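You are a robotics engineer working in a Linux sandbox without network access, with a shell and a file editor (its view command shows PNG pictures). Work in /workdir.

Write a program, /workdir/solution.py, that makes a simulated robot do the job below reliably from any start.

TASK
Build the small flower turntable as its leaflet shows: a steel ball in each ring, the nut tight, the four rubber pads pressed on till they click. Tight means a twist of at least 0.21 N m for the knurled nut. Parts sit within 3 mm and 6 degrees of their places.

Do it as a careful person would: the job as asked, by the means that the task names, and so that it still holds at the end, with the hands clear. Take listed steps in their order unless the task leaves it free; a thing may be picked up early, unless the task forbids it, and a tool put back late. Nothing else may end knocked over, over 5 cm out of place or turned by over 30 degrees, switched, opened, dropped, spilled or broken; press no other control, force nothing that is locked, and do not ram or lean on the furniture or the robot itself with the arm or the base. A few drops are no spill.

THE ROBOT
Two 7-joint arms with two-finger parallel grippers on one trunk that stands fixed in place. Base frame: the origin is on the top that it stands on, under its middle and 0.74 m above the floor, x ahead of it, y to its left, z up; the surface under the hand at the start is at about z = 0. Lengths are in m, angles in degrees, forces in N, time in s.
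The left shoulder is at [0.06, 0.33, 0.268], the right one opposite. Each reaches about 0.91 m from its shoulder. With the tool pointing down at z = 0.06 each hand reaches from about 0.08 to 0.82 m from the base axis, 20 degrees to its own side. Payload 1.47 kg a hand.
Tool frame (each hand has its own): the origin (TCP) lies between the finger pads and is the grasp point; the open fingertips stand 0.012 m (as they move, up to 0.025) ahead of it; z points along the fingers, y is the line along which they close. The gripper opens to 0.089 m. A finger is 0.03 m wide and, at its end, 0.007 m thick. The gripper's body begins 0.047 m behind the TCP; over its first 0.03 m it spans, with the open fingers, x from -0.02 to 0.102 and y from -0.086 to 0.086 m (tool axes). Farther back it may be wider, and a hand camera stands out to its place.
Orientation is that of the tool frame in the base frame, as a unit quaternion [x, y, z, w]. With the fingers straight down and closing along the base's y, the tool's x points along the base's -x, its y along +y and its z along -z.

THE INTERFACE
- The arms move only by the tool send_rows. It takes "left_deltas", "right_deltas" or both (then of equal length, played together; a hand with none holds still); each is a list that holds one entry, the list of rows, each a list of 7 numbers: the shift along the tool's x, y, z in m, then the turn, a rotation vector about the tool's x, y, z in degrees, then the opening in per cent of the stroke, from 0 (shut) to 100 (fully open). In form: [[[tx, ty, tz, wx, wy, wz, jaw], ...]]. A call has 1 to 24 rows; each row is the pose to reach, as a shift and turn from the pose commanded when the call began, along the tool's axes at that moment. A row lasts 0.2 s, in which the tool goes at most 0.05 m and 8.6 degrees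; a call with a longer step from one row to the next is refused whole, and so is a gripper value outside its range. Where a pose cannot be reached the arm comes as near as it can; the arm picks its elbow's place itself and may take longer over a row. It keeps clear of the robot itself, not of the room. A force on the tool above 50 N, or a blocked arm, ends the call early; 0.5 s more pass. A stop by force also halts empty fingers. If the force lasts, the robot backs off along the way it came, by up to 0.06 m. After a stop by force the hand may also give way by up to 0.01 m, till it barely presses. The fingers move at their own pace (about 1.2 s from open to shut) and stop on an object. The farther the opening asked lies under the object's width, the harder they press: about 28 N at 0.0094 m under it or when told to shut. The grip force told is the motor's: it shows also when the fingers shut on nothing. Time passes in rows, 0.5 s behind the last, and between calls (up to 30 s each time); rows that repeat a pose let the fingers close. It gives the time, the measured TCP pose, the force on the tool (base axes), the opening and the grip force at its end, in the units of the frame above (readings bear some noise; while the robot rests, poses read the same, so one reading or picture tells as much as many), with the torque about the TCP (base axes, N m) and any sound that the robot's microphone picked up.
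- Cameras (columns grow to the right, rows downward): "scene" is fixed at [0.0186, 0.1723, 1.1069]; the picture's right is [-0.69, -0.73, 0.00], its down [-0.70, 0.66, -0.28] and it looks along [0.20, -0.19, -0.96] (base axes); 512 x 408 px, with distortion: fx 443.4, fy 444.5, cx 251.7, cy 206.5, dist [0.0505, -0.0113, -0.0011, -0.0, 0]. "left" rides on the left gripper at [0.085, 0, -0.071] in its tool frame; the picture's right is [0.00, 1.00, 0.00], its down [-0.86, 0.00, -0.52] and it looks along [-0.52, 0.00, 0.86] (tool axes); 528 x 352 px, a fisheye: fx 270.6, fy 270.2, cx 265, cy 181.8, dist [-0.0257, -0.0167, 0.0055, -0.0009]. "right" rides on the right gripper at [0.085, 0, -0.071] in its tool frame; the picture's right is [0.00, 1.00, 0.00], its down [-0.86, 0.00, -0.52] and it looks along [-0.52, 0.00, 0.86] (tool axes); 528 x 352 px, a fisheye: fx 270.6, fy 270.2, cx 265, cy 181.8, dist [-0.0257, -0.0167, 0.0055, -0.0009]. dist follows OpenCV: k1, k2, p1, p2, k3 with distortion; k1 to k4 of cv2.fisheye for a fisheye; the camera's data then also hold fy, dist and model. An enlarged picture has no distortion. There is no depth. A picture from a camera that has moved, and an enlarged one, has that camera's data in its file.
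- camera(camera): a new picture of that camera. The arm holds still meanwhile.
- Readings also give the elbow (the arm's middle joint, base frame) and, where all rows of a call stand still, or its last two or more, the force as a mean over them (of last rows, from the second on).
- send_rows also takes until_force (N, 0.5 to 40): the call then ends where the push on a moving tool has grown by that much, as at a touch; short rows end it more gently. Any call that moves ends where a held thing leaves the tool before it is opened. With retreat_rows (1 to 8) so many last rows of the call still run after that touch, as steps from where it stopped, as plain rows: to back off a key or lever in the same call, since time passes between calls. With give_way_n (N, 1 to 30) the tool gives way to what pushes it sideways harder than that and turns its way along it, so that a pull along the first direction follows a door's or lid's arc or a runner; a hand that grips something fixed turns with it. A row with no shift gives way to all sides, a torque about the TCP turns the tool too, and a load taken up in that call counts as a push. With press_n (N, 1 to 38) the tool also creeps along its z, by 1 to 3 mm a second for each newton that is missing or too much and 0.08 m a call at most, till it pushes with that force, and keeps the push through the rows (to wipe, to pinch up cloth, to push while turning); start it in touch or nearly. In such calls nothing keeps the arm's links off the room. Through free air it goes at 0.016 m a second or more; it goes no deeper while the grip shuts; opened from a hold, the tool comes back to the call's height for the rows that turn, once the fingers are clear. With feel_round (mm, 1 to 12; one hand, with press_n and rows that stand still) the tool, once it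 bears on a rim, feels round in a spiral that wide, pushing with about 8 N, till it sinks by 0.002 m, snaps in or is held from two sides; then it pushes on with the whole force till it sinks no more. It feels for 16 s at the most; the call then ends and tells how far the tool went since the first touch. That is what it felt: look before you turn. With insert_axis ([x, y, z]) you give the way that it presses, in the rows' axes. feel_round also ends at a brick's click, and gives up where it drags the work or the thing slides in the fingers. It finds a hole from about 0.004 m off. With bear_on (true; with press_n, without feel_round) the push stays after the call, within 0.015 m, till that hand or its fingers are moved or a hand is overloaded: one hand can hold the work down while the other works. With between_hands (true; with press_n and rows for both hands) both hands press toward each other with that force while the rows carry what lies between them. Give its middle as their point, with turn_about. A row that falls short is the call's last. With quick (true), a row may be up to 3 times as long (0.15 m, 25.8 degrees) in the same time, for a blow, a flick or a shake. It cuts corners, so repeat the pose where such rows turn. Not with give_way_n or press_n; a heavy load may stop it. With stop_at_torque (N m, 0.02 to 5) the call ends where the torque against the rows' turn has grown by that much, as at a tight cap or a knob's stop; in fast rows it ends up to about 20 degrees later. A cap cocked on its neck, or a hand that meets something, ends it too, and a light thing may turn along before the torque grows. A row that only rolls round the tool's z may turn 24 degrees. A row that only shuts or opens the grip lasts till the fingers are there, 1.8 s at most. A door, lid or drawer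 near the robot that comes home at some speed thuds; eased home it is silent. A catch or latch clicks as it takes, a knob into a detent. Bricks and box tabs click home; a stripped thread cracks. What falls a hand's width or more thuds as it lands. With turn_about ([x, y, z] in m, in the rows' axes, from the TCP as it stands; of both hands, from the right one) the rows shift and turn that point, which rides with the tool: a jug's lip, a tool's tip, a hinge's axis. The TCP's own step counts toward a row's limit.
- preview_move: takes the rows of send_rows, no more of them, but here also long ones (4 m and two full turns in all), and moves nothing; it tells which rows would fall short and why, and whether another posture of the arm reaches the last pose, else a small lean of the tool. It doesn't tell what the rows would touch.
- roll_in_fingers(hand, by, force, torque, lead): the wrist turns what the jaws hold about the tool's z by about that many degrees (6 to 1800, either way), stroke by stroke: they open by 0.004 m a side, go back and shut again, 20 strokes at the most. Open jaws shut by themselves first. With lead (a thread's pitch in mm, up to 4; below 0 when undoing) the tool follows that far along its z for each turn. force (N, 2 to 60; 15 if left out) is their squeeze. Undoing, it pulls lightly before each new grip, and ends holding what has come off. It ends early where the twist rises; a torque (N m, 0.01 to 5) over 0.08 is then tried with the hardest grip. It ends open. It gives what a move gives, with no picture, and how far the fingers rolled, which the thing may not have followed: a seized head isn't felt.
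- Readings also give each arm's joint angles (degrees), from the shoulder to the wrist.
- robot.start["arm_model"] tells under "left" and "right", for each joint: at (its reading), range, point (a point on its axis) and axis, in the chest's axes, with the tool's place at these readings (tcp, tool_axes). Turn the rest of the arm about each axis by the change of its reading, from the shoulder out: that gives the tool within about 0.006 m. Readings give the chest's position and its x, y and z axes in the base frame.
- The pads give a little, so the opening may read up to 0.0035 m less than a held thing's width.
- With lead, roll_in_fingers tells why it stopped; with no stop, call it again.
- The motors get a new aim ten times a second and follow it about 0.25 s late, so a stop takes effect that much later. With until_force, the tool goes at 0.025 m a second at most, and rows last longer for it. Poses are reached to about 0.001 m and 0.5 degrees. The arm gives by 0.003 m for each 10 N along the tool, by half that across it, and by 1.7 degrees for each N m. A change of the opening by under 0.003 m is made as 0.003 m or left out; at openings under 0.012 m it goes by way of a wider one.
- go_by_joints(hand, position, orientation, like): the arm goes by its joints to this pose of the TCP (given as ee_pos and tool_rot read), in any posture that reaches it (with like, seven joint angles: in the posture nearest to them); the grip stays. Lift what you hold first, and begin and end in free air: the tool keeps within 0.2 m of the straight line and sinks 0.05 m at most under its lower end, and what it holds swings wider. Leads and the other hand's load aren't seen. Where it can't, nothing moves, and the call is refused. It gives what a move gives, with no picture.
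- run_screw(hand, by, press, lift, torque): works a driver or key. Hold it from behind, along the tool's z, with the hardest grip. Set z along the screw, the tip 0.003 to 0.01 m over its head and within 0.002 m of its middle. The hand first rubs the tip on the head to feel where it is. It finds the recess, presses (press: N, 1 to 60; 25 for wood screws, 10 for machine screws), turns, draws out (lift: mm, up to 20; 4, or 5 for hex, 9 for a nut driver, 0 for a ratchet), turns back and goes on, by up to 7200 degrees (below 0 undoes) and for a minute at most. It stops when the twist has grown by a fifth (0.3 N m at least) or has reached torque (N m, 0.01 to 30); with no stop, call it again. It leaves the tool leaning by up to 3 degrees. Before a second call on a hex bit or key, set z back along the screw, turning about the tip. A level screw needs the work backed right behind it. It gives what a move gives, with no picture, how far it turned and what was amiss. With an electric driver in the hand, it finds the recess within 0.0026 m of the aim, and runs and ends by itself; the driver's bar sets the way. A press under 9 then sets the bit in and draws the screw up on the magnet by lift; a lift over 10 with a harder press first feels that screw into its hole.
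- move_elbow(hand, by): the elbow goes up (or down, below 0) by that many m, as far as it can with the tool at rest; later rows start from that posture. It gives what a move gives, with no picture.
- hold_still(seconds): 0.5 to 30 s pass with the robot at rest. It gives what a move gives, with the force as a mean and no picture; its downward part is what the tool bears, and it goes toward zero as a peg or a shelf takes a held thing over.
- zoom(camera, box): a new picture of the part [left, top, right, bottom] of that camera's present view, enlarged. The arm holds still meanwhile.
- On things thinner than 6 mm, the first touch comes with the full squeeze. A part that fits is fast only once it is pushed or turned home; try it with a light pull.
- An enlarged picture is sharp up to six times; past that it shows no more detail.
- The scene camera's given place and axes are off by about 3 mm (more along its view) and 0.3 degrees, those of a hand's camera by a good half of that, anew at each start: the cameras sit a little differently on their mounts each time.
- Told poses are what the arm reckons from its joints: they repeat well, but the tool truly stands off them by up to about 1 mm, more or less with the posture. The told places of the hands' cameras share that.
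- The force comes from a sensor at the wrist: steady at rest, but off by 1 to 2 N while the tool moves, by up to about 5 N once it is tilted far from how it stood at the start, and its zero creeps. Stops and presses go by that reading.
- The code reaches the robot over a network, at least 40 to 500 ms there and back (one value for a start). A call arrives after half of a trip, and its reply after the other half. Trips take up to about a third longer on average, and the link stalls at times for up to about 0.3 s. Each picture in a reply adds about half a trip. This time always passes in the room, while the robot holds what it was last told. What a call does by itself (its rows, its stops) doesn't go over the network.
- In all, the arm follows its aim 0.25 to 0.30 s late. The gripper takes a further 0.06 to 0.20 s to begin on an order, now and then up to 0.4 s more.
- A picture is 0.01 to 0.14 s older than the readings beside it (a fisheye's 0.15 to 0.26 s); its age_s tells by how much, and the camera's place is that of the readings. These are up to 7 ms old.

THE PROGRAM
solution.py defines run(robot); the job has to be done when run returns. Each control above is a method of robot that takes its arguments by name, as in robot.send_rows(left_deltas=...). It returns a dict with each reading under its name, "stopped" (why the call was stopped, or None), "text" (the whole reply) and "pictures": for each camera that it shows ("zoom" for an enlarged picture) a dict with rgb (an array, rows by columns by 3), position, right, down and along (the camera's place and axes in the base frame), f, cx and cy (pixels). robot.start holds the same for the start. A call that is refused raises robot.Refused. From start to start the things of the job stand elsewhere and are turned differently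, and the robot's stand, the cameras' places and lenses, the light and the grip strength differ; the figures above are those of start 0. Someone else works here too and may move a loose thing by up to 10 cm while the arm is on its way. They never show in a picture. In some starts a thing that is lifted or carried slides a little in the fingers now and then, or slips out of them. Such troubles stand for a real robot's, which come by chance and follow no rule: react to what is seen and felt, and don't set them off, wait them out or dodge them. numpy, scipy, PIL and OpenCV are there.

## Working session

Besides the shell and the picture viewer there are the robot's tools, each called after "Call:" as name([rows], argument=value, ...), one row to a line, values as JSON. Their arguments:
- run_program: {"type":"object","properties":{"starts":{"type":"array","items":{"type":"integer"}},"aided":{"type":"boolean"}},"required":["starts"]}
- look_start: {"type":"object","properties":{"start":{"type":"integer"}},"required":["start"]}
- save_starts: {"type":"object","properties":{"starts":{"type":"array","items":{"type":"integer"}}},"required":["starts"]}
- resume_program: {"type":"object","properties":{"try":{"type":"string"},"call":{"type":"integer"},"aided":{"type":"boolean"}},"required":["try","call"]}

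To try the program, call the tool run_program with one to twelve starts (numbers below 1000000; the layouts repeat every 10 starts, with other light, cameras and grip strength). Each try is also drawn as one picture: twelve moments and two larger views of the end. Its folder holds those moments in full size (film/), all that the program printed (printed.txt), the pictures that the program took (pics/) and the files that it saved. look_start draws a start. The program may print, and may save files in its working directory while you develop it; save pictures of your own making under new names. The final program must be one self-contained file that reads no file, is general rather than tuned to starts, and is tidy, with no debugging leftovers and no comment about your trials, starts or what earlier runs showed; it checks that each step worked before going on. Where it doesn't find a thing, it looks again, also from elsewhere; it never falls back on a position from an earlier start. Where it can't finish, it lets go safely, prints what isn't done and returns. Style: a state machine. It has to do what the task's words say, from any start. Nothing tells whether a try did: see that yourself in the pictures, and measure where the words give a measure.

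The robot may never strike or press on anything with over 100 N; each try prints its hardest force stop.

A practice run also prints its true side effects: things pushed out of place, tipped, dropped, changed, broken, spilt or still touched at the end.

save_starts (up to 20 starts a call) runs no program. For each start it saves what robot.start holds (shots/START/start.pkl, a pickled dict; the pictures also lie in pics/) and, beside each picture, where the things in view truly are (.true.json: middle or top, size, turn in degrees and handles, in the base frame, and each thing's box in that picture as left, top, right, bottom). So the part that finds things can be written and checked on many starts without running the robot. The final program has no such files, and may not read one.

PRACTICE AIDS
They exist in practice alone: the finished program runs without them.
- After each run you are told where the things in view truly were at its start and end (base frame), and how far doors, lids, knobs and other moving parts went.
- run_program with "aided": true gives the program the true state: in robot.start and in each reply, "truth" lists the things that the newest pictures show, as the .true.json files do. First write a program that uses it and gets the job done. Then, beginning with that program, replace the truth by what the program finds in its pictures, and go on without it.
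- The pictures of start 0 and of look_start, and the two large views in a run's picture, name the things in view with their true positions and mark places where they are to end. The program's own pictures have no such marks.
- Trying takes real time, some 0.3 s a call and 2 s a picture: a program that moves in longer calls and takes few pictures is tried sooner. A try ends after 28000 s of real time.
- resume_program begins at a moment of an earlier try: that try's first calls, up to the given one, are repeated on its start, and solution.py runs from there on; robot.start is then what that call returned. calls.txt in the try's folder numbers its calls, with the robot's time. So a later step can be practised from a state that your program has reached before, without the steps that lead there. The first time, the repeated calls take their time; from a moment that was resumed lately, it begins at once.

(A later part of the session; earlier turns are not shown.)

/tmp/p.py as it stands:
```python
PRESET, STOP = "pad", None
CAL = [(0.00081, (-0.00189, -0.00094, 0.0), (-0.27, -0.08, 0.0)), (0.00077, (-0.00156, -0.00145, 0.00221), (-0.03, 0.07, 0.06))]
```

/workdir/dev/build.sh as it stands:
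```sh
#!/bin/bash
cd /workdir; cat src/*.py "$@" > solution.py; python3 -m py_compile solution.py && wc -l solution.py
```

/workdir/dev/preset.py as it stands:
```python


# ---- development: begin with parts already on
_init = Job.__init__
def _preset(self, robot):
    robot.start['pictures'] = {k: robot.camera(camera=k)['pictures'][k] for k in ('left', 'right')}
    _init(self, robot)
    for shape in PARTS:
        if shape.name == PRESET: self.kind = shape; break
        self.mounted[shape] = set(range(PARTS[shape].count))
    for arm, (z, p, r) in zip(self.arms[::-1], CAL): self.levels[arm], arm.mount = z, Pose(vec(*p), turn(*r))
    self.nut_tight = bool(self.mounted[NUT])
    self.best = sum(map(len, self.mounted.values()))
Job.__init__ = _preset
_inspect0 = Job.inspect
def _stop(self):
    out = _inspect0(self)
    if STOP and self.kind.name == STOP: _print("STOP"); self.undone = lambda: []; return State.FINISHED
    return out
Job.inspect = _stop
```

```bash
cd /workdir; sed -n 1,480p src/60_job.py
```

```text
# ---------------------------------------------------------------- telling parts in pictures

FLAT = vec(0.01, 0.01, 0.0002, 0, 0, 10)
GOOD_FIT = 0.55
SURE_FIT = {BALL: 0.5, PAD: 0.74}
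BALL_GLINT = 0.28


def leaning(pose):
    return 3 < pose.tilt < 45


def lying(pose):
    return 45 <= pose.tilt < 135


def better(found, other, lead):
    return other if other.score > found.score + lead else found


def variants(shape, pose, span=360, step=3.0):
    """The pose turned on the spot through span degrees, or till the shape looks the same again."""
    period, axis, step = (180, UP, 11.0) if lying(pose) else (shape.period, pose.R[:, 2], step)
    span, middle = min(span, period), shape.middle(pose)
    turns = [turn(*axis * angle) for angle in np.arange(-span / 2, span / 2 + 0.1, step)]
    return [Pose(middle + R @ (pose.p - middle), R @ pose.R) for R in turns]


def resting_ways(shape, place, yaws):
    """The poses in which the shape may have come to rest at the place: upright, or fallen over towards the yaws."""
    return [Pose(place)] + [shape.resting(place, turn(z=yaw) @ turn(y=90)) for yaw in yaws]


def locate(shape, pose, picture, reach, span=360, freedom=LEVEL):
    """Finds the shape within reach of pose."""
    cell = 0.0007 if shape.small else 0.002
    best = Fit(pose, 0.0)
    for rough in match(shape, variants(shape, pose, span), [picture], reach, cell, 3) + [best]:
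        found = fit(shape, rough.pose, [picture], freedom, max(0.002, 1.5 * cell))
        if found.score > best.score and (shape is not BALL or glint(picture, found.pose) > BALL_GLINT):
            best = found
        if best.score > 0.7:
            break
    return best


def locate_leaning(shape, place, picture):
    """Finds a flat part that has one edge on the ground near the place and leans on something."""
    reach, cell = (0.008, 0.0007) if shape.small else (0.024, 0.002)
    fits = []
    for tilt in (14, 28):
        ways = [shape.resting(place, turn(*polar(tilt, angle))) for angle in range(0, 360, 30)]
        poses = [pose for way in ways for pose in variants(shape, way, step=5.0)]
        fits += [fit(shape, rough.pose, [picture], ANY_WAY, reach / 3)
                 for rough in match(shape, poses, [picture], reach, cell, 2)]
    return max(fits, key=lambda found: found.score)


def identify(shape, pose, picture, reach):
    """Locates a loose thing, which may lean or have fallen over, with either end up or ahead."""
    def merit(found):       # where the outline suits both ends, a fit counts for more if the underside's lines show too
        alike = shape is PAD or lying(found.pose)
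        return found.score + 0.12 * (alike and (found.pose.inv() @ picture.camera.p)[2] < 0)

    def either_end(found):
        if shape not in (PAD, NUT):
            return found
        flipped = Pose(2 * shape.middle(found.pose) - found.pose.p, found.pose.R @ turn(y=180))
        return max(found, fit(shape, flipped, [picture]), key=merit)

    def or_fallen(found, lead):
        for way in resting_ways(shape, place, (0, 45, 90, 135)):
            found = better(found, either_end(locate(shape, way, picture, reach, 44)), lead)
        return found

    place = vec(*shape.middle(pose)[:2], shape.foot(pose))
    found = either_end(locate(shape, pose, picture, reach, 24))
    if shape in (BUSH, PAD) and found.score < 0.85:
        found = or_fallen(found, 0.03)
    if shape is not BALL and found.score < 0.8:
        found = better(found, fit(shape, found.pose, [picture], ANY_WAY, min(0.008, shape.radius / 4)), 0.15)
    if shape in (CAGE, DISC, WASHER, NUT) and found.score < 0.7:
        found = better(found, locate_leaning(shape, place if shape.small else place * (1, 1, 0), picture), 0.1)
    if shape in (WASHER, NUT) and found.score < 0.6:
        found = or_fallen(found, 0.1)
    if found.pose.tilt < 3:
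        found.pose.R = turn(z=found.pose.yaw)
    rise = shape.foot(found.pose) - shape.foot(pose)
    sight = found.pose.p - picture.camera.p if leaning(found.pose) or abs(rise) > 0.002 else UP
    if shape.small or abs(rise) < 0.003 and not (leaning(pose) or leaning(found.pose)):
        found.pose.p -= sight * rise / sight[2]
    return found


def glint(picture, pose):
    """How far bright spots stand out within the outline of a ball at this pose: a polished ball mirrors the lamps."""
    middle = BALL.middle(pose)
    steps = 0.0005 * np.arange(-20, 21)
    grid = np.stack(np.meshgrid(steps, steps, 0.0), -1)[:, :, 0]
    pixels = picture.project(middle + grid @ swing(UP, unit(picture.camera.p - middle)).T)
    light = np.log(picture.sample(pixels, 0.0003 * picture.pixels_per_metre(middle)).mean(-1) + 8)
    spots = cv2.morphologyEx(light, cv2.MORPH_TOPHAT, cv2.getStructuringElement(cv2.MORPH_ELLIPSE, (13, 13)))
    return np.quantile(spots[norm(grid) < 0.005], 0.97)


def held_at(shape, expected, picture):
    """The pose of a part that hangs upright in the fingers; it may have slid down in them."""
    found = fit(shape, expected, [picture], vec(0.002, 0.002, 0.0003, 0.5, 0.5, 2))
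    if found.score < 0.75:
        for slide in (0.002, 0.004, 0.006, 0.008):
            other = fit(shape, expected.shifted(-UP * slide), [picture], vec(0.0005, 0.0005, 0.002, 0.5, 0.5, 2))
            found = other if other.score > max(found.score + 0.1, 0.6) else found
    if found.score < 0.4 or norm((found.pose.p - expected.p)[:2]) > 0.003:
        raise Trouble(f"the {shape.name} has shifted in the fingers")
    return found.pose


def sits_at(shape, pose, picture, doubt=False):
    """Whether the part is seen at this pose; the nut may be high on its thread.

    In doubt, a ball is also located, since it may be perched on the rim of its ring.
    """
    if shape is BALL:
        if glint(picture, pose) <= BALL_GLINT:
            return False
        return not doubt or norm(locate(BALL, pose, picture, 0.014).pose.p - pose.p) <= 0.005
    window, tolerance = (0.0015, 0.003) if shape.small else (0.003, 0.004)
    for lift in np.arange(0, 0.013 if shape is NUT else 0.001, 0.003):
        found = fit(shape, pose.shifted(UP * lift), [picture], vec(0.001, 0.001, 0.0005, 0, 0, 2), window)
        if found.score > (0.62 if shape is NUT else 0.5) and norm(found.pose.p - pose.p - UP * lift) < tolerance:
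            return True
    return False


# ---------------------------------------------------------------- the job

@dataclass(eq=False)
class Thing:
    shape: Shape
    pose: Pose
    holder: "Thing" = None                          # the block, for a ball in one of its pockets


@dataclass
class Handling:
    count: int
    width: float        # between the fingers
    play: float         # how much wider the fingers open round it
    tip: float          # the fingertips' height over its foot
    rim: float          # its foot's height where it meets the spindle, bush, ring or peg
    seat: float         # its foot's height when it is home


PARTS = {
    BUSH: Handling(1, 0.018, 0.014, 0.012, SPINDLE_TOP, BASE_TOP),
    CAGE: Handling(1, 0.034, 0.008, SPOKE_TOP, 0.049, BASE_TOP),
    BALL: Handling(8, 0.016, 0.012, 0.0036, 0.029, BASE_TOP),
    DISC: Handling(1, 0.036, 0.016, 0.002, 0.049, 0.036),
    WASHER: Handling(1, 0.028, 0.012, 0.001, SPINDLE_TOP, 0.049),
    NUT: Handling(1, 0.030, 0.012, 0.001, SPINDLE_TOP, 0.057),
    PAD: Handling(4, 0.024, 0.012, 0.008, PEG_TOP, DISC_TOP),
}


@dataclass
class Sliding:
    holds: np.ndarray   # where the fingertips may take the thing
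    width: float        # between the fingers there
    play: float
    needs: list         # the points of it that the hands have to get at
    space: float        # how far these should be from posts and walls
    limit: float        # how far it may be slid in all


SLIDING = {
    BASE: Sliding(vec((0, 0, 0.051)), 0.008, 0.036, [ORIGIN], 0.14, 0.12),
    CAGE: Sliding(RINGS + UP * 0.003, 0.024, 0.010, [ORIGIN], 0.11, 0.12),
    DISC: Sliding(PEGS + UP * 0.014, 0.008, 0.020, [ORIGIN], 0.11, 0.12),
    TRAY: Sliding(vec((0, -0.07, 0.004), (0, 0.07, 0.004)), 0.080, 0.009, POCKETS, 0.05, 0.04),
}
PIN_TIP = Shape("pin", "plain", 0.004, 0.0, solids=[([(0.004, -0.005), (0.004, -0.0011), (0.0029, 0)], ORIGIN)])
THREAD_START = 0.064
THREAD_PITCH_MM = 1.25
TIGHTENING_TORQUE = 0.3
HOVER = 0.06
TIPPED_BACK = tool_axes(0, -56)
MOST_TRIES = 10
MOST_STEPS = 120


def tilt_tipped_back(shape, held_axes):
    """The tilt that is left to a held part when the hand tips back as far as it can."""
    tilt = Pose(ORIGIN, TIPPED_BACK @ held_axes).tilt
    return min(tilt, 180 - tilt) if shape in (BUSH, WASHER) else tilt       # these two stand on either end


class State(Enum):
    SURVEY = auto()
    CALIBRATE = auto()
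    INSPECT = auto()
    SEARCH = auto()
    APPROACH = auto()
    PICK = auto()
    SLIDE = auto()
    NUDGE = auto()
    MOUNT = auto()
    TIGHTEN = auto()
    PRESS = auto()
    SET_DOWN = auto()
    RECOVER = auto()
    FINISHED = auto()


class Job:
    def __init__(self, robot):
        self.arms = [Arm(robot, "right"), Arm(robot, "left")]
        self.arm = None                             # the one at work; the other is parked
        self.room = Room()
        self.base = None
        self.levels = {}                            # the table's height there, as each arm reckons it
        self.turns = {CAGE: 0.0, DISC: 0.0}
        self.loose = []
        self.mounted = {shape: set() for shape in PARTS}
        self.nut_tight = False
        self.clicked = set()                        # the pegs whose pads are pressed home
        self.kind = BUSH                            # the kind of part being worked on
        self.part, self.grip = None, None
        self.tried = []                             # the grips tried so far: shape, its place, tool axes
        self.last_seen = {}                         # by shape: where one that has gone missing was last
        self.slid = dict.fromkeys(SLIDING, 0.0)
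        self.best = 0                               # the most parts that have been on so far
        self.tries, self.steps = 0, 0               # mishaps and states gone through since then

    # ---- what is known

    @property
    def centre(self):
        return self.base.pose.p

    def seat(self, shape, index=0):
        offset = ORIGIN
        if shape is BALL:
            offset = turn(z=self.turns[CAGE]) @ RINGS[index]
        if shape is PAD:
            offset = turn(z=self.turns[DISC]) @ PEGS[index]
        return Pose(self.centre + offset + UP * PARTS[shape].seat, turn(z=self.turns.get(shape, 0)))

    def top(self):
        """The shape by which the turntable is known from above, and its pose."""
        return (DISC_FACE, self.seat(DISC)) if self.mounted[DISC] else (BASE, self.base.pose)

    def slots(self):
        return [self.seat(DISC) @ slot for slot in SLOTS if self.mounted[DISC]]

    def stack(self):
        return [Thing(shape, self.seat(shape, index)) for shape in PARTS for index in self.mounted[shape]]

    def terrain(self, without=None):
        things = [self.base] + self.stack() * (without is not self.base) + self.loose
        return Terrain([thing for thing in things if not without or without not in (thing, thing.holder)], self.room)

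    def relocate(self, thing, pose):
        change = pose @ thing.pose.inv()
        for other in self.loose + [self.base]:
            if thing in (other, other.holder):
                other.pose = change @ other.pose

    def forget(self, thing):
        self.loose = [other for other in self.loose if thing not in (other, other.holder)]

    def lose(self, thing):
        self.forget(thing)
        self.last_seen[thing.shape] = thing.pose.p

    def add(self, shape, pose):
        thing = Thing(shape, pose)
        self.loose.append(thing)
        if shape is TRAY and len(self.mounted[BALL]) < len(RINGS):
            self.loose += [Thing(BALL, pose @ Pose(pocket), thing) for pocket in POCKETS]

    def grips_tried(self, thing):
        return [R for shape, place, R in self.tried if shape is thing.shape and norm(place - thing.pose.p) < 0.02]

    def space(self, thing, shift=ORIGIN):
        """By how much the thing has more room for the arms than it needs."""
        how = SLIDING[thing.shape]
        points = thing.pose.at_height(0.22) @ how.needs + shift
        return self.room.leeway(points, *(arm.other_shoulder for arm in self.arms)) - how.space

    def may_slide(self, thing):
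        shape = thing.shape
        return shape in SLIDING and self.space(thing) < 0 and self.slid[shape] < SLIDING[shape].limit - 0.01

    def disc_astray(self):
        """Whether the disc is due but isn't known to lie clear of the turntable, which it may then hide."""
        return self.kind is DISC and not self.mounted[DISC] and not any(
            thing.shape is DISC and norm((thing.pose.p - self.centre)[:2]) > BASE.radius + DISC.radius - 0.005
            for thing in self.loose)

    def undone(self):
        left = [f"{shape.name} ({how.count - len(self.mounted[shape])} to go)"
                for shape, how in PARTS.items() if len(self.mounted[shape]) < how.count]
        if not self.nut_tight:
            left.append("tightening the nut")
        if len(self.clicked) < len(PEGS):
            left.append("pressing the pads home")
        return left

    # ---- getting about

    def withdraw(self, arm):
        """Takes the hand up into the free air before the robot, where it may go by joints."""
        if arm.pose.p[2] < 0.32:
            point = vec(0.33, -0.22 * arm.joints.sense, 0.40)
            spin = np.clip(arm.joints.spin(arm.pose), -160, 160)
            try:
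                arm.travel(Pose(point, tool_axes(arm.joints.azimuth(point) - 180 - spin)), self.terrain())
            except Trouble:
                arm.rise(0.34 - arm.pose.p[2])

    def park(self, arm):
        self.withdraw(arm)
        arm.jump(Pose(vec(0.30, -0.33 * arm.joints.sense, 0.52), tool_axes(-90 * arm.joints.sense)))

    def take(self, arm):
        if self.arm not in (None, arm):
            self.park(self.arm)
        self.arm = arm

    def go(self, pose):
        self.arm.travel(pose, self.terrain())

    def cheapest(self, options, opening, terrain, give=0.0, also=HOVER):
        """Of options (price, arm, pose, ...), the cheapest that has room and is in reach, also so much higher."""
        def effort(arm, pose):
            spin = arm.joints.spin(pose)
            again = sum(price for goal, price in arm.barred
                        if norm((goal.p - pose.p)[:2]) < 0.04 and norm(turn_vector(goal.R @ pose.R.T)) < 40)
            return 2 * ramp(abs(spin), 140, 170) + abs(spin - arm.joints.spin(arm.pose)) / 200 + again

        queue = sorted((price + effort(arm, pose), False, index)
                       for index, (price, arm, pose, *_) in enumerate(options))
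        while queue and queue[0][0] < np.inf:
            price, whole, index = heapq.heappop(queue)
            arm, pose = options[index][1:3]
            if not whole:
                heapq.heappush(queue, (price + terrain.crowding(pose, opening, arm.other_shoulder, give), True, index))
            elif arm.joints.reaches(pose) and arm.joints.reaches(pose.shifted(UP * also)):
                return options[index][1:]
        raise Trouble("there is no room or reach for the hand")

    def detour(self, arm, point):
        """A price for using this arm at this point."""
        return 3 * (arm is not self.arm) + 60 * max(0.0, arm.joints.sense * point[1] - 0.06)

    def hover(self, point, arms, lean=0.0, anchor=ORIGIN, also=0.0):
        """Brings the anchor, a point in the tool frame, to the point, with any of the arms and any yaw."""
        turned = [tool_axes(yaw, lean) for yaw in range(0, 360, 15)]
        options = [(self.detour(arm, point), arm, Pose(point - R @ anchor, R)) for arm in arms for R in turned]
        arm, pose = self.cheapest(options, STROKE, self.terrain(), also=also)
        self.take(arm)
        self.go(pose)

    # ---- looking for things

    def overlook(self, spot):
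        """Brings a camera high over the spot, or as near to that as there is room."""
        options = []
        for arm, x, y in itertools.product(self.arms, np.arange(0.2, 0.51, 0.03), np.arange(-0.15, 0.4, 0.03)):
            eye, R = vec(x, -y * arm.joints.sense, 0.44), tool_axes(-90 * arm.joints.sense, -12)
            aside = (eye - spot)[:2] - (0, 0.03 * arm.joints.sense)
            options.append((100 * norm(aside) + 3 * (arm is not self.arm), arm, Pose(eye - R @ CAMERA.p, R)))
        arm, pose = self.cheapest(options, STROKE, self.terrain(), also=0.0)
        self.take(arm)
        self.withdraw(arm)
        arm.jump(pose)
        if arm.opening < STROKE:
            arm.set_fingers(STROKE)

    def sweep(self, shape, near, levels):
        """Looks for the shape from above, first round near and then all over the table."""
        grid = [vec(x, y, 0) for x in (0.08, 0.3, 0.52) for y in np.linspace(*self.room.walls, 11)[1::2]]
        for spot in [vec(*near[:2], 0)] + sorted(grid, key=lambda spot: norm(spot - near)):
            with suppress(Trouble):
                self.overlook(spot + polar(0.05 * bool(self.tries > 1), 40 * self.tries))
                if pose := self.pick_out(shape, spot, levels):
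                    return pose
        self.tries += 2
        raise Trouble(f"the {shape.name} is nowhere to be seen")

    def pick_out(self, shape, spot, levels):
        """The pose of one more thing of this shape that rests near the spot on one of the levels, if there is one."""
        picture = self.arm.look(spot, 0.15 + shape.radius)
        terrain, walls = self.terrain(), Terrain([], self.room)
        taken = [(thing.shape.middle(thing.pose), thing.shape.radius)
                 for thing in self.loose + self.stack() if thing.shape.small]
        taken.append((self.centre + UP * SPINDLE_TOP, 0.008))
        if shape is PAD:
            taken += [(slot, 0.02) for slot in self.slots()]        # a dark slot looks like a lying pad

        def is_free(middle, level):
            sight = unit(middle - picture.camera.p)
            return (all(norm(np.cross(sight, other - middle)) > radius + 0.002 for other, radius in taken)
                    and abs(np.median(terrain.under(middle + ring_points(0.7 * shape.radius))) - level) < 0.005
                    and walls.under(middle) < 0.005 and self.room.leeway(middle[None]) > 0)

        def examine(pose):
            return identify(shape, pose, self.arm.look(shape.middle(pose), shape.radius + 0.02), 0.006)

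        cell = 0.0007 if shape is BALL else 0.0012 if shape.small else 0.003
        count, fallen = 25 if shape.small else 2, [0] if shape in (BUSH, PAD) else []
        guesses = [(guess, level) for level in levels for way in resting_ways(shape, spot + UP * level, fallen)
                   for guess in match(shape, variants(shape, way, step=5.0), [picture], 0.15, cell, count)]
        sure, doubtful = SURE_FIT.get(shape, 0.62), []
        for guess, level in sorted(guesses, key=lambda entry: -entry[0].score):
            middle = shape.middle(guess.pose)
            if guess.score > 0.2 and (not shape.small or is_free(middle, level)):
                found = examine(guess.pose)
                if found.score > sure:
                    return found.pose
                if found.score > sure - 0.15:
                    doubtful.append(found)
                taken.append((middle, 0.002))
        for found in sorted(doubtful, key=lambda found: -found.score)[:2]:
            self.hover(shape.middle(found.pose) + UP * 0.1, [self.arm])
            found = examine(found.pose)
            if found.score > sure:
                return found.pose
        return None

    def find_turntable(self):
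        shape, pose = self.top()
        self.centre[:2] = self.sweep(shape, self.centre, [pose.p[2]]).p[:2]
        raise Trouble("the turntable has been moved")

    def look_at(self, thing):
        """Corrects a thing's place by a close picture, or forgets the thing if it has gone."""
        shape, pose = self.top() if thing is self.base else (thing.shape, thing.pose)
        picture = self.arm.look(shape.middle(pose), shape.radius + 0.018)
        found = identify(shape, pose, picture, 0.014)
        if found.score < (0.45 if thing is self.base else GOOD_FIT):
            if thing is self.base:
                self.find_turntable()
            print(f"The {shape.name} isn't where it was; looking for it.")
            self.lose(thing)
            self.tries += 1
            return False
        self.relocate(thing, Pose(thing.pose.p + found.pose.p - pose.p) if thing is self.base else found.pose)
        for ball in [other for other in self.loose if other.holder is thing]:
            if picture.sees(BALL.points(ball.pose)).all() and not sits_at(BALL, ball.pose, picture):
                self.loose.remove(ball)
        return True

    def line_up(self, thing, grip):
        """Goes over a grip and looks at the thing. Returns the corrected grip, or None if much has changed."""
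        before = thing.pose
        self.tried.append((thing.shape, before.p.copy(), grip.R))
        self.go(grip.shifted(UP * HOVER))
        if not self.look_at(thing.holder or thing) or thing not in self.loose + [self.base]:
            return None
        change = thing.pose @ before.inv()
        if norm(change @ grip.p - grip.p) > 0.008 or norm(turn_vector(change.R)) > 6:
            self.tried.pop()
            return None
        return change @ grip

    # ---- states

    def survey(self):
        """Looks over the table from high up and maps the parts and the room."""
        self.take(None)
        for arm in sorted(self.arms, key=lambda arm: arm.joints.outreach(arm.angles), reverse=self.tries % 2):
            arm.set_fingers(STROKE)
            arm.tuck(0.42)
            self.park(arm)
        pictures = []
        for arm in self.arms:
            own = []
            for y, lean in ((0.0, -12), (0.17, -10), (0.32, -8)):
                R = tool_axes(-90 * arm.joints.sense, lean)
```

```bash
cd /workdir; sed -n 481,972p src/60_job.py
```

```text
                arm.jump(Pose(vec(0.32 + 0.02 * (self.tries % 3), -y * arm.joints.sense, 0.44) - R @ CAMERA.p, R))
                own.append(arm.overview())
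            arm.table = table_chroma(own)
            for picture in own:
                picture.table = arm.table
            pictures += own
            self.park(arm)

        def candidates(shape, z=0.0, cell=0.003, count=1):
            poses = variants(shape, Pose(vec(0.33, 0, z)), step=5.0)
            fits = match(shape, poses, pictures, (0.29, 0.58), cell, count)
            return [found.pose for found in fits if found.score > 0.2]

        turntable = candidates(DISC_FACE, PARTS[DISC].seat) if self.mounted[DISC] else candidates(BASE)
        if not turntable:
            raise Trouble("the base isn't in sight")
        self.base, self.loose = Thing(BASE, Pose(vec(*turntable[0].p[:2], 0))), []
        for shape in (CAGE, DISC, TRAY):
            for pose in candidates(shape) if not self.mounted.get(shape) else ():
                self.add(shape, pose)
        self.room = map_room(pictures, self.loose + [self.base])
        for arm, wall in zip(self.arms, self.room.walls):
            arm.joints.elbow_room = max(0.45, abs(wall) - 0.035)
        for shape in (NUT, BUSH, PAD, WASHER):
            terrain = self.terrain()
            clear = [pose for pose in candidates(shape, 0.0, 0.0015, 40) if terrain.under(pose.p, 0.012) < 0.005]
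            for pose in clear[:PARTS[shape].count - len(self.mounted[shape])]:
                self.add(shape, pose)
        return State.CALIBRATE

    def calibrate(self):
        """Finds how a hand's camera truly sits: feels the base's height, then sees it from three sides."""
        if self.may_slide(self.base):
            self.part = self.base
            return State.SLIDE
        arm = next((arm for arm in self.arms[::-1] if arm not in self.levels), None)
        if arm is None:
            return State.INSPECT

        def sight(radius):
            arm.rest()
            picture = arm.look(self.centre + UP * BASE_TOP, radius)
            found = locate(BASE, self.base.pose, picture, 0.02, freedom=ANY_WAY)
            if found.score < GOOD_FIT:
                self.find_turntable()
            return picture, found.pose.p

        self.hover(self.centre + UP * 0.17, [arm], also=-0.13)
        first, self.centre[:] = sight(0.11)
        feel = Pose(vec(*self.centre[:2], BASE_TOP + fingertip(0.04)), tool_axes(arm.pose.yaw))
        arm.opening = 0.04
        arm.move(feel.shifted(UP * 0.06))
        if not arm.lower(feel.p[2] - 0.005) or abs(arm.pose.p[2] - feel.p[2]) > 0.004:
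            raise Trouble("the base's top wasn't felt at its height")
        level = self.centre[2] = arm.pose.p[2] - fingertip(arm.gap) - BASE_TOP
        arm.rise(0.07)
        arm.set_fingers(STROKE)
        pictures, terrain = [first], self.terrain()
        for spin in (-115, 0, 115):
            pose = Pose(self.centre + UP * 0.115, tool_axes(arm.joints.azimuth(self.centre) - 180 - spin))
            if terrain.crowding(pose, STROKE, arm.other_shoulder) < 4:
                arm.jump(pose)
                pictures.append(sight(0.09)[0])
        found = fit(BASE, self.base.pose, pictures, vec(0.01, 0.01, 0, 0.3, 0.3, 0), 0.005,
                    mount_freedom=vec(0.002, 0.002, 0.003, 0.2, 0.2, 0.2))
        if found.score < 0.7:
            raise Trouble("the pictures of the base don't agree")
        arm.mount, self.levels[arm] = arm.mount @ found.mount, level
        return State.CALIBRATE

    def inspect(self):
        """Looks at the turntable from above and takes from the picture where it is and what is on it."""
        if self.disc_astray():
            return State.APPROACH
        height = 0.21 if self.kind is PAD else 0.16     # from lower down the fingers would hide the tall pads
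        self.hover(self.centre + UP * height, [self.arm] if self.arm else self.arms)
        self.centre[2] = self.levels[self.arm]
        picture = self.arm.look(self.centre + UP * 0.035, 0.105)
        covered = bool(self.mounted[DISC])
        found = locate(*self.top(), picture, 0.012, freedom=FLAT)
        if found.score < 0.45:
            if covered and self.kind is DISC:
                self.mounted[DISC].clear()
                raise Trouble("the disc isn't in its place")
            self.find_turntable()
        self.centre[:2] = found.pose.p[:2]
        if covered:
            self.turns[DISC] = found.pose.yaw
        elif self.kind in (CAGE, BALL, DISC):
            self.turns[CAGE] = locate(CAGE, self.seat(CAGE), picture, 0.004, freedom=FLAT).pose.yaw
        expected = len(self.mounted[self.kind])
        for shape in {self.kind, BALL if self.kind is DISC and not covered else self.kind}:
            self.mounted[shape] = {index for index in range(PARTS[shape].count)
                                   if sits_at(shape, self.seat(shape, index), picture, doubt=bool(self.tries))}
        if len(self.mounted[self.kind]) < expected:
            raise Trouble(f"a {self.kind.name} isn't in its place")
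        progress = sum(map(len, self.mounted.values()))
        if progress > self.best:
            self.best, self.tries, self.steps = progress, 0, 0
        if self.mounted[NUT] and not self.nut_tight:
            return State.TIGHTEN
        self.clicked &= self.mounted[PAD]
        if self.mounted[PAD] - self.clicked:
            return State.PRESS
        due = [shape for shape, how in PARTS.items() if len(self.mounted[shape]) < how.count]
        if not due:
            return State.FINISHED
        self.kind = due[0]
        self.loose = [thing for thing in self.loose if thing.shape in due or thing.shape is TRAY]
        return State.APPROACH

    def search(self):
        """Looks for a part that isn't where it was, or has fallen."""
        shape = self.kind
        if shape is BALL and not any(thing.shape is TRAY for thing in self.loose):
            shape = TRAY
        levels = [0.0]
        if shape.small and self.mounted[DISC]:
            levels += [DISC_TOP]
        elif shape.small:
            levels += [DISC.height, BASE_TOP] + [BASE_TOP + CAGE.height] * (shape is BALL)
        elif shape is not TRAY:
            levels += [BASE_TOP, 2 * BASE_TOP]
        self.add(shape, self.sweep(shape, self.last_seen.pop(shape, self.centre), levels))
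        return State.INSPECT if shape is DISC else State.APPROACH

    def approach(self):
        """Chooses the next part and a grip for it, and looks at it from right above that grip."""
        known = [thing for thing in self.loose if thing.shape is self.kind]
        missing = len(known) + len(self.mounted[self.kind]) < PARTS[self.kind].count
        if not known or missing and self.kind in self.last_seen:
            return State.SEARCH
        part = min(known, key=lambda thing: (len(self.grips_tried(thing)), bool(thing.holder),
                                             self.room.leeway(thing.pose.p[None])))
        self.part = part.holder or part
        may_slide, attempts = self.may_slide(self.part), len(self.grips_tried(part))
        try:
            arm, grip = self.plan_grip(part)
        except Trouble:
            if may_slide:
                return State.SLIDE
            if self.part.shape.small and attempts < 3:
                return State.NUDGE
            self.lose(part)
            raise
        if may_slide and attempts > 1:
            return State.SLIDE
        if arm is not self.arm:
            self.take(arm)
            return State.INSPECT
        arm.opening = PARTS[self.kind].width + PARTS[self.kind].play
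        self.part, self.grip = part, self.line_up(part, grip)
        return State.PICK if self.grip else State.APPROACH

    def plan_grip(self, part):
        """The best grip is a plain one from above; where room is short it may lean, be off centre or be high.

        For a part that has fallen over, the best grip is one in which the wrist can stand it up.
        """
        shape, how, pose = part.shape, PARTS[part.shape], part.pose
        foot, tip = shape.foot(pose), max(0.001, shape.radius - 0.011) if lying(pose) else how.tip
        highest = shape.height * (0.45 if shape is BALL else 0.62)
        yaws, leans = range(0, 360, 10), (0, 6, 12, 18, 24)
        offsets, lifts = (0, -0.005, 0.005, -0.01, 0.01), (0, 0.003, 0.006)
        if lying(pose):
            yaws = bearing(pose.R[:, 2]) + np.arange(0, 360, 90 if shape is PAD else 180)
        elif not shape.small:
            yaws, leans, offsets = pose.yaw + np.arange(0, 360, 180 if shape is DISC else 15), (0,), (0,)
        terrain, tried, options = self.terrain(part), self.grips_tried(part), []
        waist = shape.middle(pose) + ring_points(shape.radius, count=8)
        for yaw, lean, offset in itertools.product(yaws, leans, offsets):
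            R = tool_axes(yaw, lean)
            along = offset + (-0.003 if lying(pose) else min(lean / 1500, 0.01))
            uncovered = tip + (0.015 - along) * np.tan(np.radians(lean))
            grip = Pose(shape.middle(pose) - R @ vec(along, 0, fingertip(how.width)), R)
            grip.p[2] += foot + tip - lowest_finger(grip, how.width)
            if leaning(pose):
                R = swing(UP, pose.R[:, 2]) @ R
                grip = Pose(pose @ (UP * tip) - R @ vec(offset, 0, fingertip(how.width)), R)
            price = (lean if pose.tilt < 45 else tilt_tipped_back(shape, R.T @ pose.R)) / 2 + 1500 * abs(offset)
            price += sum(3 for earlier in tried if norm(turn_vector(R @ earlier.T)) < 25)
            price += 30 * terrain.hidden(waist, grip @ CAMERA.p + UP * HOVER) if shape.small else 0
            options += [(price + 2500 * lift + self.detour(arm, grip.p), arm, grip.shifted(UP * lift))
                        for arm in self.arms for lift in lifts
                        if abs(along) < 0.0125 and (not (offset or lift) or uncovered + lift < highest)]
        return self.cheapest(options, how.width + how.play, terrain, 0.001)

    def ground_below(self, part, ends):
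        """How far the fingers' ends, beside the part, are over something even that shows its height; else None."""
        if part.shape is CAGE:
            return (part.pose.inv() @ ends)[:, 2].min() - SPOKE_TOP
        terrain = self.terrain(part)
        drops = [terrain.clearance(ends + polar(0.002, angle)) for angle in range(0, 360, 90)]
        even = np.ptp(drops) < 0.0005 and ends[:, 2].min() - drops[0] > part.shape.foot(part.pose) - 0.002
        return drops[0] if even and not leaning(part.pose) else None

    def pick(self):
        """Grips the part and lifts it. Where they can, the fingers first feel its height."""
        arm, part, grip = self.arm, self.part, self.grip
        shape, how = part.shape, PARTS[part.shape]
        axis = part.pose.R[:, 2] if leaning(part.pose) else UP
        ends = grip @ finger_ends(arm.opening)
        tips, drop = (ends @ axis).min(), self.ground_below(part, ends)
        arm.settle(grip.shifted(axis * ((shape.points(part.pose) @ axis).max() + 0.004 - tips)))
        depth = (arm.aim.p - grip.p) @ axis
        if drop is None:
            down, error = not arm.advance(-axis * depth) or (arm.pose.p - grip.p) @ axis < 0.002, ORIGIN
        else:
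            down = arm.advance(-axis * (depth + drop + 0.004))
            error = axis * (((arm.pose @ finger_ends(arm.gap)) @ axis).min() - tips + drop)
        if not down or norm(error) > 0.003:
            raise Trouble(f"the fingers didn't get down beside the {shape.name}")
        arm.move(grip.shifted(error))
        if shape is CAGE:       # its hub is so low that the fingertips, nearly shut, go down on the spokes again
            arm.set_fingers(how.width + 0.002)
            arm.advance(-axis * 0.004)
        arm.close_on(shape, how.width)
        held = arm.pose.inv() @ part.pose.shifted(error)
        if shape is BALL:
            held = Pose(BALL.middle(held) + UP * BALL.radius, FINGERS_DOWN)
        held.p[1] = 0.0
        plain = grip.tilt > 178 and norm(held.p - UP * (fingertip(how.width) + how.tip)) < 0.002
        afresh = part.pose.tilt > 3 or self.disc_astray() or (shape is NUT and not plain)
        self.forget(part)
        arm.load, arm.load_width = Thing(shape, held), how.width
        arm.rise(0.016)
        return State.SET_DOWN if afresh else State.MOUNT

    def slide(self):
        """Slides a large thing that stands too near a post or a wall out to where the hands can get at it."""
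        thing, how = self.part, SLIDING[self.part.shape]
        outline = thing.pose @ thing.shape.edges(UP)[0]
        others = self.terrain(thing)
        outline = outline[others.under(outline, 0.008) == 0]
        shifts = [polar(length, angle) for angle in range(0, 360, 15)
                  for length in np.arange(0.01, how.limit - self.slid[thing.shape] + 0.001, 0.01)]
        free = [shift for shift in shifts
                if not any(others.under(outline + shift * share, 0.008).any() for share in np.arange(1, 0, -0.15))]
        shift = max(free + [ORIGIN], key=lambda shift: min(self.space(thing, shift), 0.01) - 0.2 * norm(shift))
        options = []
        for hold, yaw, lean in itertools.product(thing.pose @ how.holds, range(0, 360, 15), (0, 8)):
            grip = Pose(hold.copy(), tool_axes(thing.pose.yaw + yaw, lean))
            grip.p += grip.R @ vec(0, 0, -fingertip(how.width))
            grip.p[2] += hold[2] - lowest_finger(grip, how.width)
            ahead = unit(shift) @ (hold - thing.pose.p)
            options += [(lean / 2 - 100 * ahead + self.detour(arm, hold), arm, grip) for arm in self.arms]
        self.slid[thing.shape] += 0.003
        arm, grip = self.cheapest(options, how.width + how.play, self.terrain(), 0.001)
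        self.take(arm)
        arm.opening = how.width + how.play
        grip = self.line_up(thing, grip)
        if grip:
            arm.settle(grip.shifted(UP * 0.025))
            if arm.lower(grip.p[2]) and arm.pose.p[2] > grip.p[2] + 0.003:
                raise Trouble(f"the fingers didn't get down beside the {thing.shape.name}")
            arm.close_on(thing.shape, how.width)
            arm.advance(shift + UP * 0.001, 25.0)
            shift = (arm.pose.p - grip.p) * (1, 1, 0)
            self.slid[thing.shape] += norm(shift)
            self.relocate(thing, thing.pose.shifted(shift))
            arm.set_fingers(how.width + how.play)
            arm.rise(0.05)
        return State.CALIBRATE if thing is self.base else State.APPROACH

    def nudge(self):
        """Pushes a small part that leaves no room for a grip out into the open, with the shut fingertips."""
        part, shape = self.part, self.part.shape
        middle, ground = shape.middle(part.pose), shape.foot(part.pose)
        terrain, others, tips = self.terrain(), self.terrain(part), finger_ends(0.0)
        self.lose(part)
        self.tries += 1
        options = []
        for angle, length, aside in itertools.product(range(0, 360, 15), (0.03, 0.06), (0, -0.005, 0.005, -0.01, 0.01)):
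            shift = polar(length + 0.015, angle)
            place = middle + polar(length, angle)
            way = np.linspace(middle, place, 8)[:, :2]
            falls = any(norm(way - slot[:2]).min() < min(0.035, norm(way[0] - slot[:2])) for slot in self.slots())
            if falls or abs(others.under(place, 0.012) - ground) > 0.004:
                continue
            behind = middle + polar(0.03, angle + 180) + polar(aside, angle + 90)
            price = 400 * abs(aside) + 20 * length
            price += sum(4 for margin in (0.02, 0.03) if others.under(place, margin) > ground + 0.004)
            for yaw in (angle - 90, angle + 90):
                start = Pose(vec(*behind[:2], ground + 0.003 + fingertip(0.0)), tool_axes(yaw))
                if all(others.clearance(start @ tips + shift * share, 0.002) > 0 for share in np.linspace(0, 1, 6)):
                    options += [(price + self.detour(arm, middle), arm, start, shift) for arm in self.arms]
        arm, start, shift = self.cheapest(options, 0.0, terrain)
        self.loose.append(part)
        self.take(arm)
        arm.opening = 0.0
        start = self.line_up(part, start)
        if start:
            if arm.lower(start.p[2]) and arm.pose.p[2] > start.p[2] + 0.003:
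                raise Trouble(f"the fingers didn't get down beside the {shape.name}")
            arm.advance(shift, 5.0)
            self.forget(part)
            self.last_seen[shape] = arm.pose.p
            arm.rise(0.05)
        return State.APPROACH

    def mount(self):
        """Carries the part over its place, lines the two up by a close picture and lowers it home."""
        arm, load = self.arm, self.arm.load
        shape, how = load.shape, PARTS[load.shape]

        def price(angle):       # the disc's slots should lie off the way along which washer and nut will come
            ways = [unit(thing.pose.p - self.centre) for thing in self.loose if thing.shape in (WASHER, NUT)]
            return sum(abs(way @ polar(1, angle + 90)) for way in ways) if shape is DISC else 0.0

        options = [(price(angle), arm, Pose(self.seat(shape, index).p, turn(z=angle)) @ load.pose.inv(), index)
                   for index in set(range(how.count)) - self.mounted[shape]
                   for angle in self.turns[CAGE] + np.arange(0, 360, 45 if shape is DISC else 15)]
        _, home, index = self.cheapest(options, how.width + 0.008, self.terrain(), 0.008)
        seat = self.seat(shape, index)

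        def with_foot_at(height):
            return home.shifted(UP * (height - how.seat))

        wide_bore = shape in (CAGE, DISC)
        over = with_foot_at(SPINDLE_TOP + 0.01 if wide_bore else how.rim + (0.013 if shape is BALL else 0.03))
        self.go(over)
        arm.settle(over)
        if wide_bore and arm.lower(with_foot_at(how.rim + 0.003).p[2]):
            if arm.pose.p[2] > with_foot_at(how.rim + 0.012).p[2]:
                raise Trouble(f"the {shape.name} doesn't go over the spindle")
            arm.rise(0.003)
        tip = seat.p + UP * ((SPINDLE_TOP if wide_bore else how.rim) - how.seat)
        expected = arm.pose @ load.pose
        picture = arm.look((tip + shape.middle(expected)) / 2, 0.04 if shape is BALL else 0.03)
        if shape is not BALL:
            load.pose = arm.pose.inv() @ held_at(shape, expected, picture)
        mark, mark_pose = (CAGE, self.seat(CAGE)) if shape is BALL else (PIN_TIP, Pose(tip))
        freedom = vec(0.001, 0.001, 0, 0, 0, 2 * (shape is BALL))
        found = fit(mark, mark_pose, [picture], freedom, 0.002)
        if found.score < 0.7:
            found = better(found, fit(mark, mark_pose, [picture], 2 * freedom, 0.004), 0.1)
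        if found.score < 0.4:
            raise Trouble(f"the {mark.name} isn't under the {shape.name}")
        home = home.shifted((found.pose @ mark_pose.inv() @ seat).p - (home @ load.pose).p)
        arm.settle(with_foot_at(how.rim + 0.003))
        self.insert(with_foot_at(THREAD_START) if shape is NUT else home)
        if wide_bore:
            self.turns[shape] = (arm.pose @ load.pose).yaw
        self.mounted[shape].add(index)
        arm.load = None
        if shape is NUT:
            return State.TIGHTEN
        arm.set_fingers(how.width + 0.008)
        arm.rise(0.04)
        return State.INSPECT

    def insert(self, home):
        arm = self.arm
        reached = home.p[2] + {BALL: 0.009, PAD: 0.004, NUT: 0.002}.get(arm.load.shape, 0.0025)
        if not arm.lower(home.p[2] - 0.003, 4.0) and arm.load.shape is NUT:
            raise Trouble("the nut doesn't meet the thread")
        arm.rest()          # after a touch the hand may still be on its way back up
        for spiral in (2, 3, 5):
            if arm.pose.p[2] > reached:
                arm.send([arm.aim] * 2, press_n=8, feel_round=spiral)
        if arm.pose.p[2] > reached:
            raise Trouble(f"the {arm.load.shape.name} doesn't go home")

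    def press(self):
        """Presses a pad that sits on its peg home with the shut fingertips."""
        arm, index = self.arm, min(self.mounted[PAD] - self.clicked)
        top = self.seat(PAD, index).p + UP * PAD.height
        arm.opening = 0.0
        self.hover(top + UP * 0.015, [arm], anchor=UP * fingertip(0.0))
        if not arm.lower(top[2] + fingertip(0.0) - 0.004):
            raise Trouble("the pad wasn't felt on its peg")
        arm.heard = ""
        for force in (22.0, 34.0):
            if "snap" not in arm.heard:
                arm.lower(arm.pose.p[2] - 0.018, force)
        if "snap" not in arm.heard and arm.pose.p[2] - fingertip(arm.gap) > top[2] + 0.0006:
            raise Trouble("the pad doesn't click")
        self.clicked.add(index)
        arm.rise(0.03)
        arm.opening = 0.04
        return State.INSPECT

    def tighten(self):
        """Rolls the nut down till the twist is reached; if it was let go, it is first felt for and taken again."""
        arm, how = self.arm, PARTS[NUT]
        if arm.opening > how.width:
            arm.opening = 0.016
            tips = UP * fingertip(arm.opening)
            self.hover(self.centre + UP * (SPINDLE_TOP + NUT.height + 0.008), [arm], anchor=tips)
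            if not arm.lower(self.centre[2] + SPINDLE_TOP + tips[2] - 0.003):
                raise Trouble("the nut wasn't felt on the spindle")
            grip = arm.pose.shifted(UP * (fingertip(how.width) + how.tip - NUT.height) - tips)
            arm.rise(0.003)
            arm.set_fingers(how.width + how.play)
            arm.move(grip, 0.005)
        arm.opening = how.width + how.play
        for _ in range(4):
            arm.read(arm.call("roll_in_fingers", hand=arm.side, by=1080, force=15,
                              torque=TIGHTENING_TORQUE, lead=THREAD_PITCH_MM))
            if arm.stopped:
                break
        down = arm.pose.p[2] - fingertip(how.width) - how.tip < self.seat(NUT).p[2] + 0.004
        self.nut_tight = down and "torque asked for" in arm.stopped
        if not self.nut_tight:
            raise Trouble("the nut didn't get tight")
        self.kind = PAD
        arm.rise(0.04)
        return State.INSPECT

    def set_down(self):
        """Puts the held part on a free spot of the table, as upright as the grip allows, to be taken afresh."""
        arm, load = self.arm, self.arm.load
        shape, how = load.shape, PARTS[load.shape]
        tool, tilt = swing(load.pose.R[:, 2], UP), 0.0
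        if Pose(ORIGIN, tool).tilt < 135:
            tool, tilt = TIPPED_BACK, tilt_tipped_back(shape, load.pose.R)
        if tilt > 30 and lying(arm.pose @ load.pose):
            tool = arm.pose.R
        terrain = self.terrain()
        spots = vec(*itertools.product(np.arange(0.18, 0.56, 0.02), np.arange(-0.42, 0.43, 0.02), (0.0,)))
        free = list(spots[terrain.under(spots, max(0.024, shape.radius + 0.012)) == 0])
        free.sort(key=lambda spot: norm(spot - arm.pose.p) + 0.3 * (self.room.leeway(spot[None]) < 0.15)
                  + (tilt > 30 and terrain.under(spot, 0.11) > 0.024))
        poses = [shape.resting(ORIGIN, turn(z=angle) @ tool @ load.pose.R) @ load.pose.inv()
                 for angle in range(0, 360, 20)]
        lift = UP * max(0.0, -lowest_finger(poses[0], how.width))
        options = [(rank / 30, arm, pose.shifted(spot + lift), spot)
                   for rank, spot in enumerate(free[:120:3]) for pose in poses]
        for _ in range(8):
            _, pose, spot = self.cheapest(options, how.width + how.play, terrain, 0.004)
            if arm.route(pose.shifted(UP * 0.02), terrain):
                break
        self.go(pose.shifted(UP * 0.02))
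        arm.lower(pose.p[2] - 0.008)
        arm.load, placed = None, pose @ load.pose
        R = turn(z=bearing(placed.R[:, 2])) @ turn(y=90) if lying(placed) else turn(z=placed.yaw)
        self.add(shape, shape.resting(spot, R))
        arm.set_fingers(how.width + how.play)
        arm.rise(0.05)
        return State.INSPECT

    def let_go(self):
        """Lowers the held part onto whatever is under it."""
        arm = self.arm
        arm.load = None
        arm.lower(0.0)
        arm.set_fingers(arm.gap + 0.012)
        arm.rise(0.1)

    def recover(self):
        """Gets the hand clear after a mishap and has another look."""
        arm = self.arm
        self.tries += 4 if arm and "passed its limit" in arm.stopped else 1
        if arm and arm.load:
            with suppress(Trouble):
                arm.rise(max(0.01, SPINDLE_TOP + 0.015 - arm.load.shape.foot(arm.pose @ arm.load.pose)))
                self.set_down()
        if arm and arm.load:
            self.let_go()
        if arm and arm.pose.p[2] < 0.2:
            self.last_seen[self.kind] = arm.pose.p
        if arm and arm.pose.p[2] < 0.13:
            arm.set_fingers(max(arm.opening, arm.gap + 0.008))
            arm.rise(0.14 - arm.pose.p[2])
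        if self.tries > MOST_TRIES:
            return State.FINISHED
        return State.SURVEY if self.base is None or self.tries % 3 == 0 else State.CALIBRATE

    def leave(self):
        """Puts down what is still held and takes the hands away."""
        if self.arm and self.arm.load:
            self.let_go()
        self.take(None)

    def run(self):
        state = State.SURVEY
        while state is not State.FINISHED and self.steps < MOST_STEPS:
            self.steps += 1
            try:
                state = getattr(self, state.name.lower())()
            except Trouble as trouble:
                print(f"{state.name}: {trouble}.")
                state = State.RECOVER
        try:
            self.leave()
        except Trouble as trouble:
            print(f"While leaving: {trouble}.")
        print("Not done: " + ", ".join(self.undone()) + "." if self.undone() else "The turntable is built.")


def run(robot):
    Job(robot).run()
```

```bash
cd /workdir; dev/build.sh dev/log.py dev/preset.py /tmp/p.py
```

```text
1970 solution.py
```

Call:
resume_program(try="044_start59", call=402)

```text
start 59: the program ran to its end; ended at 1275 s after 196 calls; force stops 0; side effects: none; picture: runs/055_start59/film.png
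truly, at the start (base frame, m): green spindle base middle [0.247, 0.072, 0.035], turned -91.0 degrees; brass bush middle [0.385, -0.069, 0.015], turned -122.0 degrees; ball cage middle [0.149, -0.12, 0.005], turned -96.0 degrees; steel ball middle [0.306, -0.273, 0.019], turned -127.0 degrees; steel ball middle [0.34, -0.298, 0.019], turned -127.0 degrees; steel ball middle [0.373, -0.323, 0.019], turned -127.0 degrees; steel ball middle [0.407, -0.348, 0.019], turned -127.0 degrees; steel ball middle [0.281, -0.306, 0.019], turned -127.0 degrees; steel ball middle [0.315, -0.332, 0.019], turned -127.0 degrees; steel ball middle [0.348, -0.357, 0.019], turned -127.0 degrees; steel ball middle [0.382, -0.382, 0.019], turned -127.0 degrees; plywood disc middle [0.248, 0.289, 0.012], turned -93.0 degrees; thick washer middle [0.339, -0.114, 0.004], turned -80.0 degrees; knurled nut middle [0.428, -0.181, 0.006], turned -93.0 degrees; rubber pad middle [0.408, 0.205, 0.013], turned -67.0 degrees; rubber pad middle [0.439, 0.28, 0.013], turned -116.0 degrees
truly, at the end (base frame, m): green spindle base middle [0.246, 0.071, 0.035], turned -91.0 degrees; ball cage middle [0.246, 0.072, 0.025], turned -107.0 degrees; plywood disc middle [0.245, 0.071, 0.047], turned -156.0 degrees; thick washer middle [0.246, 0.072, 0.053], turned 74.0 degrees; knurled nut middle [0.246, 0.071, 0.063], turned -71.0 degrees; rubber pad middle [0.222, 0.009, 0.061], turned -101.0 degrees; rubber pad middle [0.307, 0.048, 0.061], turned -164.0 degrees; rubber pad middle [0.268, 0.133, 0.061], turned -151.0 degrees; rubber pad middle [0.183, 0.094, 0.061], turned -90.0 degrees; potted bay middle [0.294, -0.547, 0.253], turned 0.0 degrees; bay pot middle [0.3, -0.558, 0.138], turned 0.0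 degrees
INSPECT: the left arm finds no way.
INSPECT: the left arm finds no way.
INSPECT: the left arm finds no way.
The turntable is built.
```

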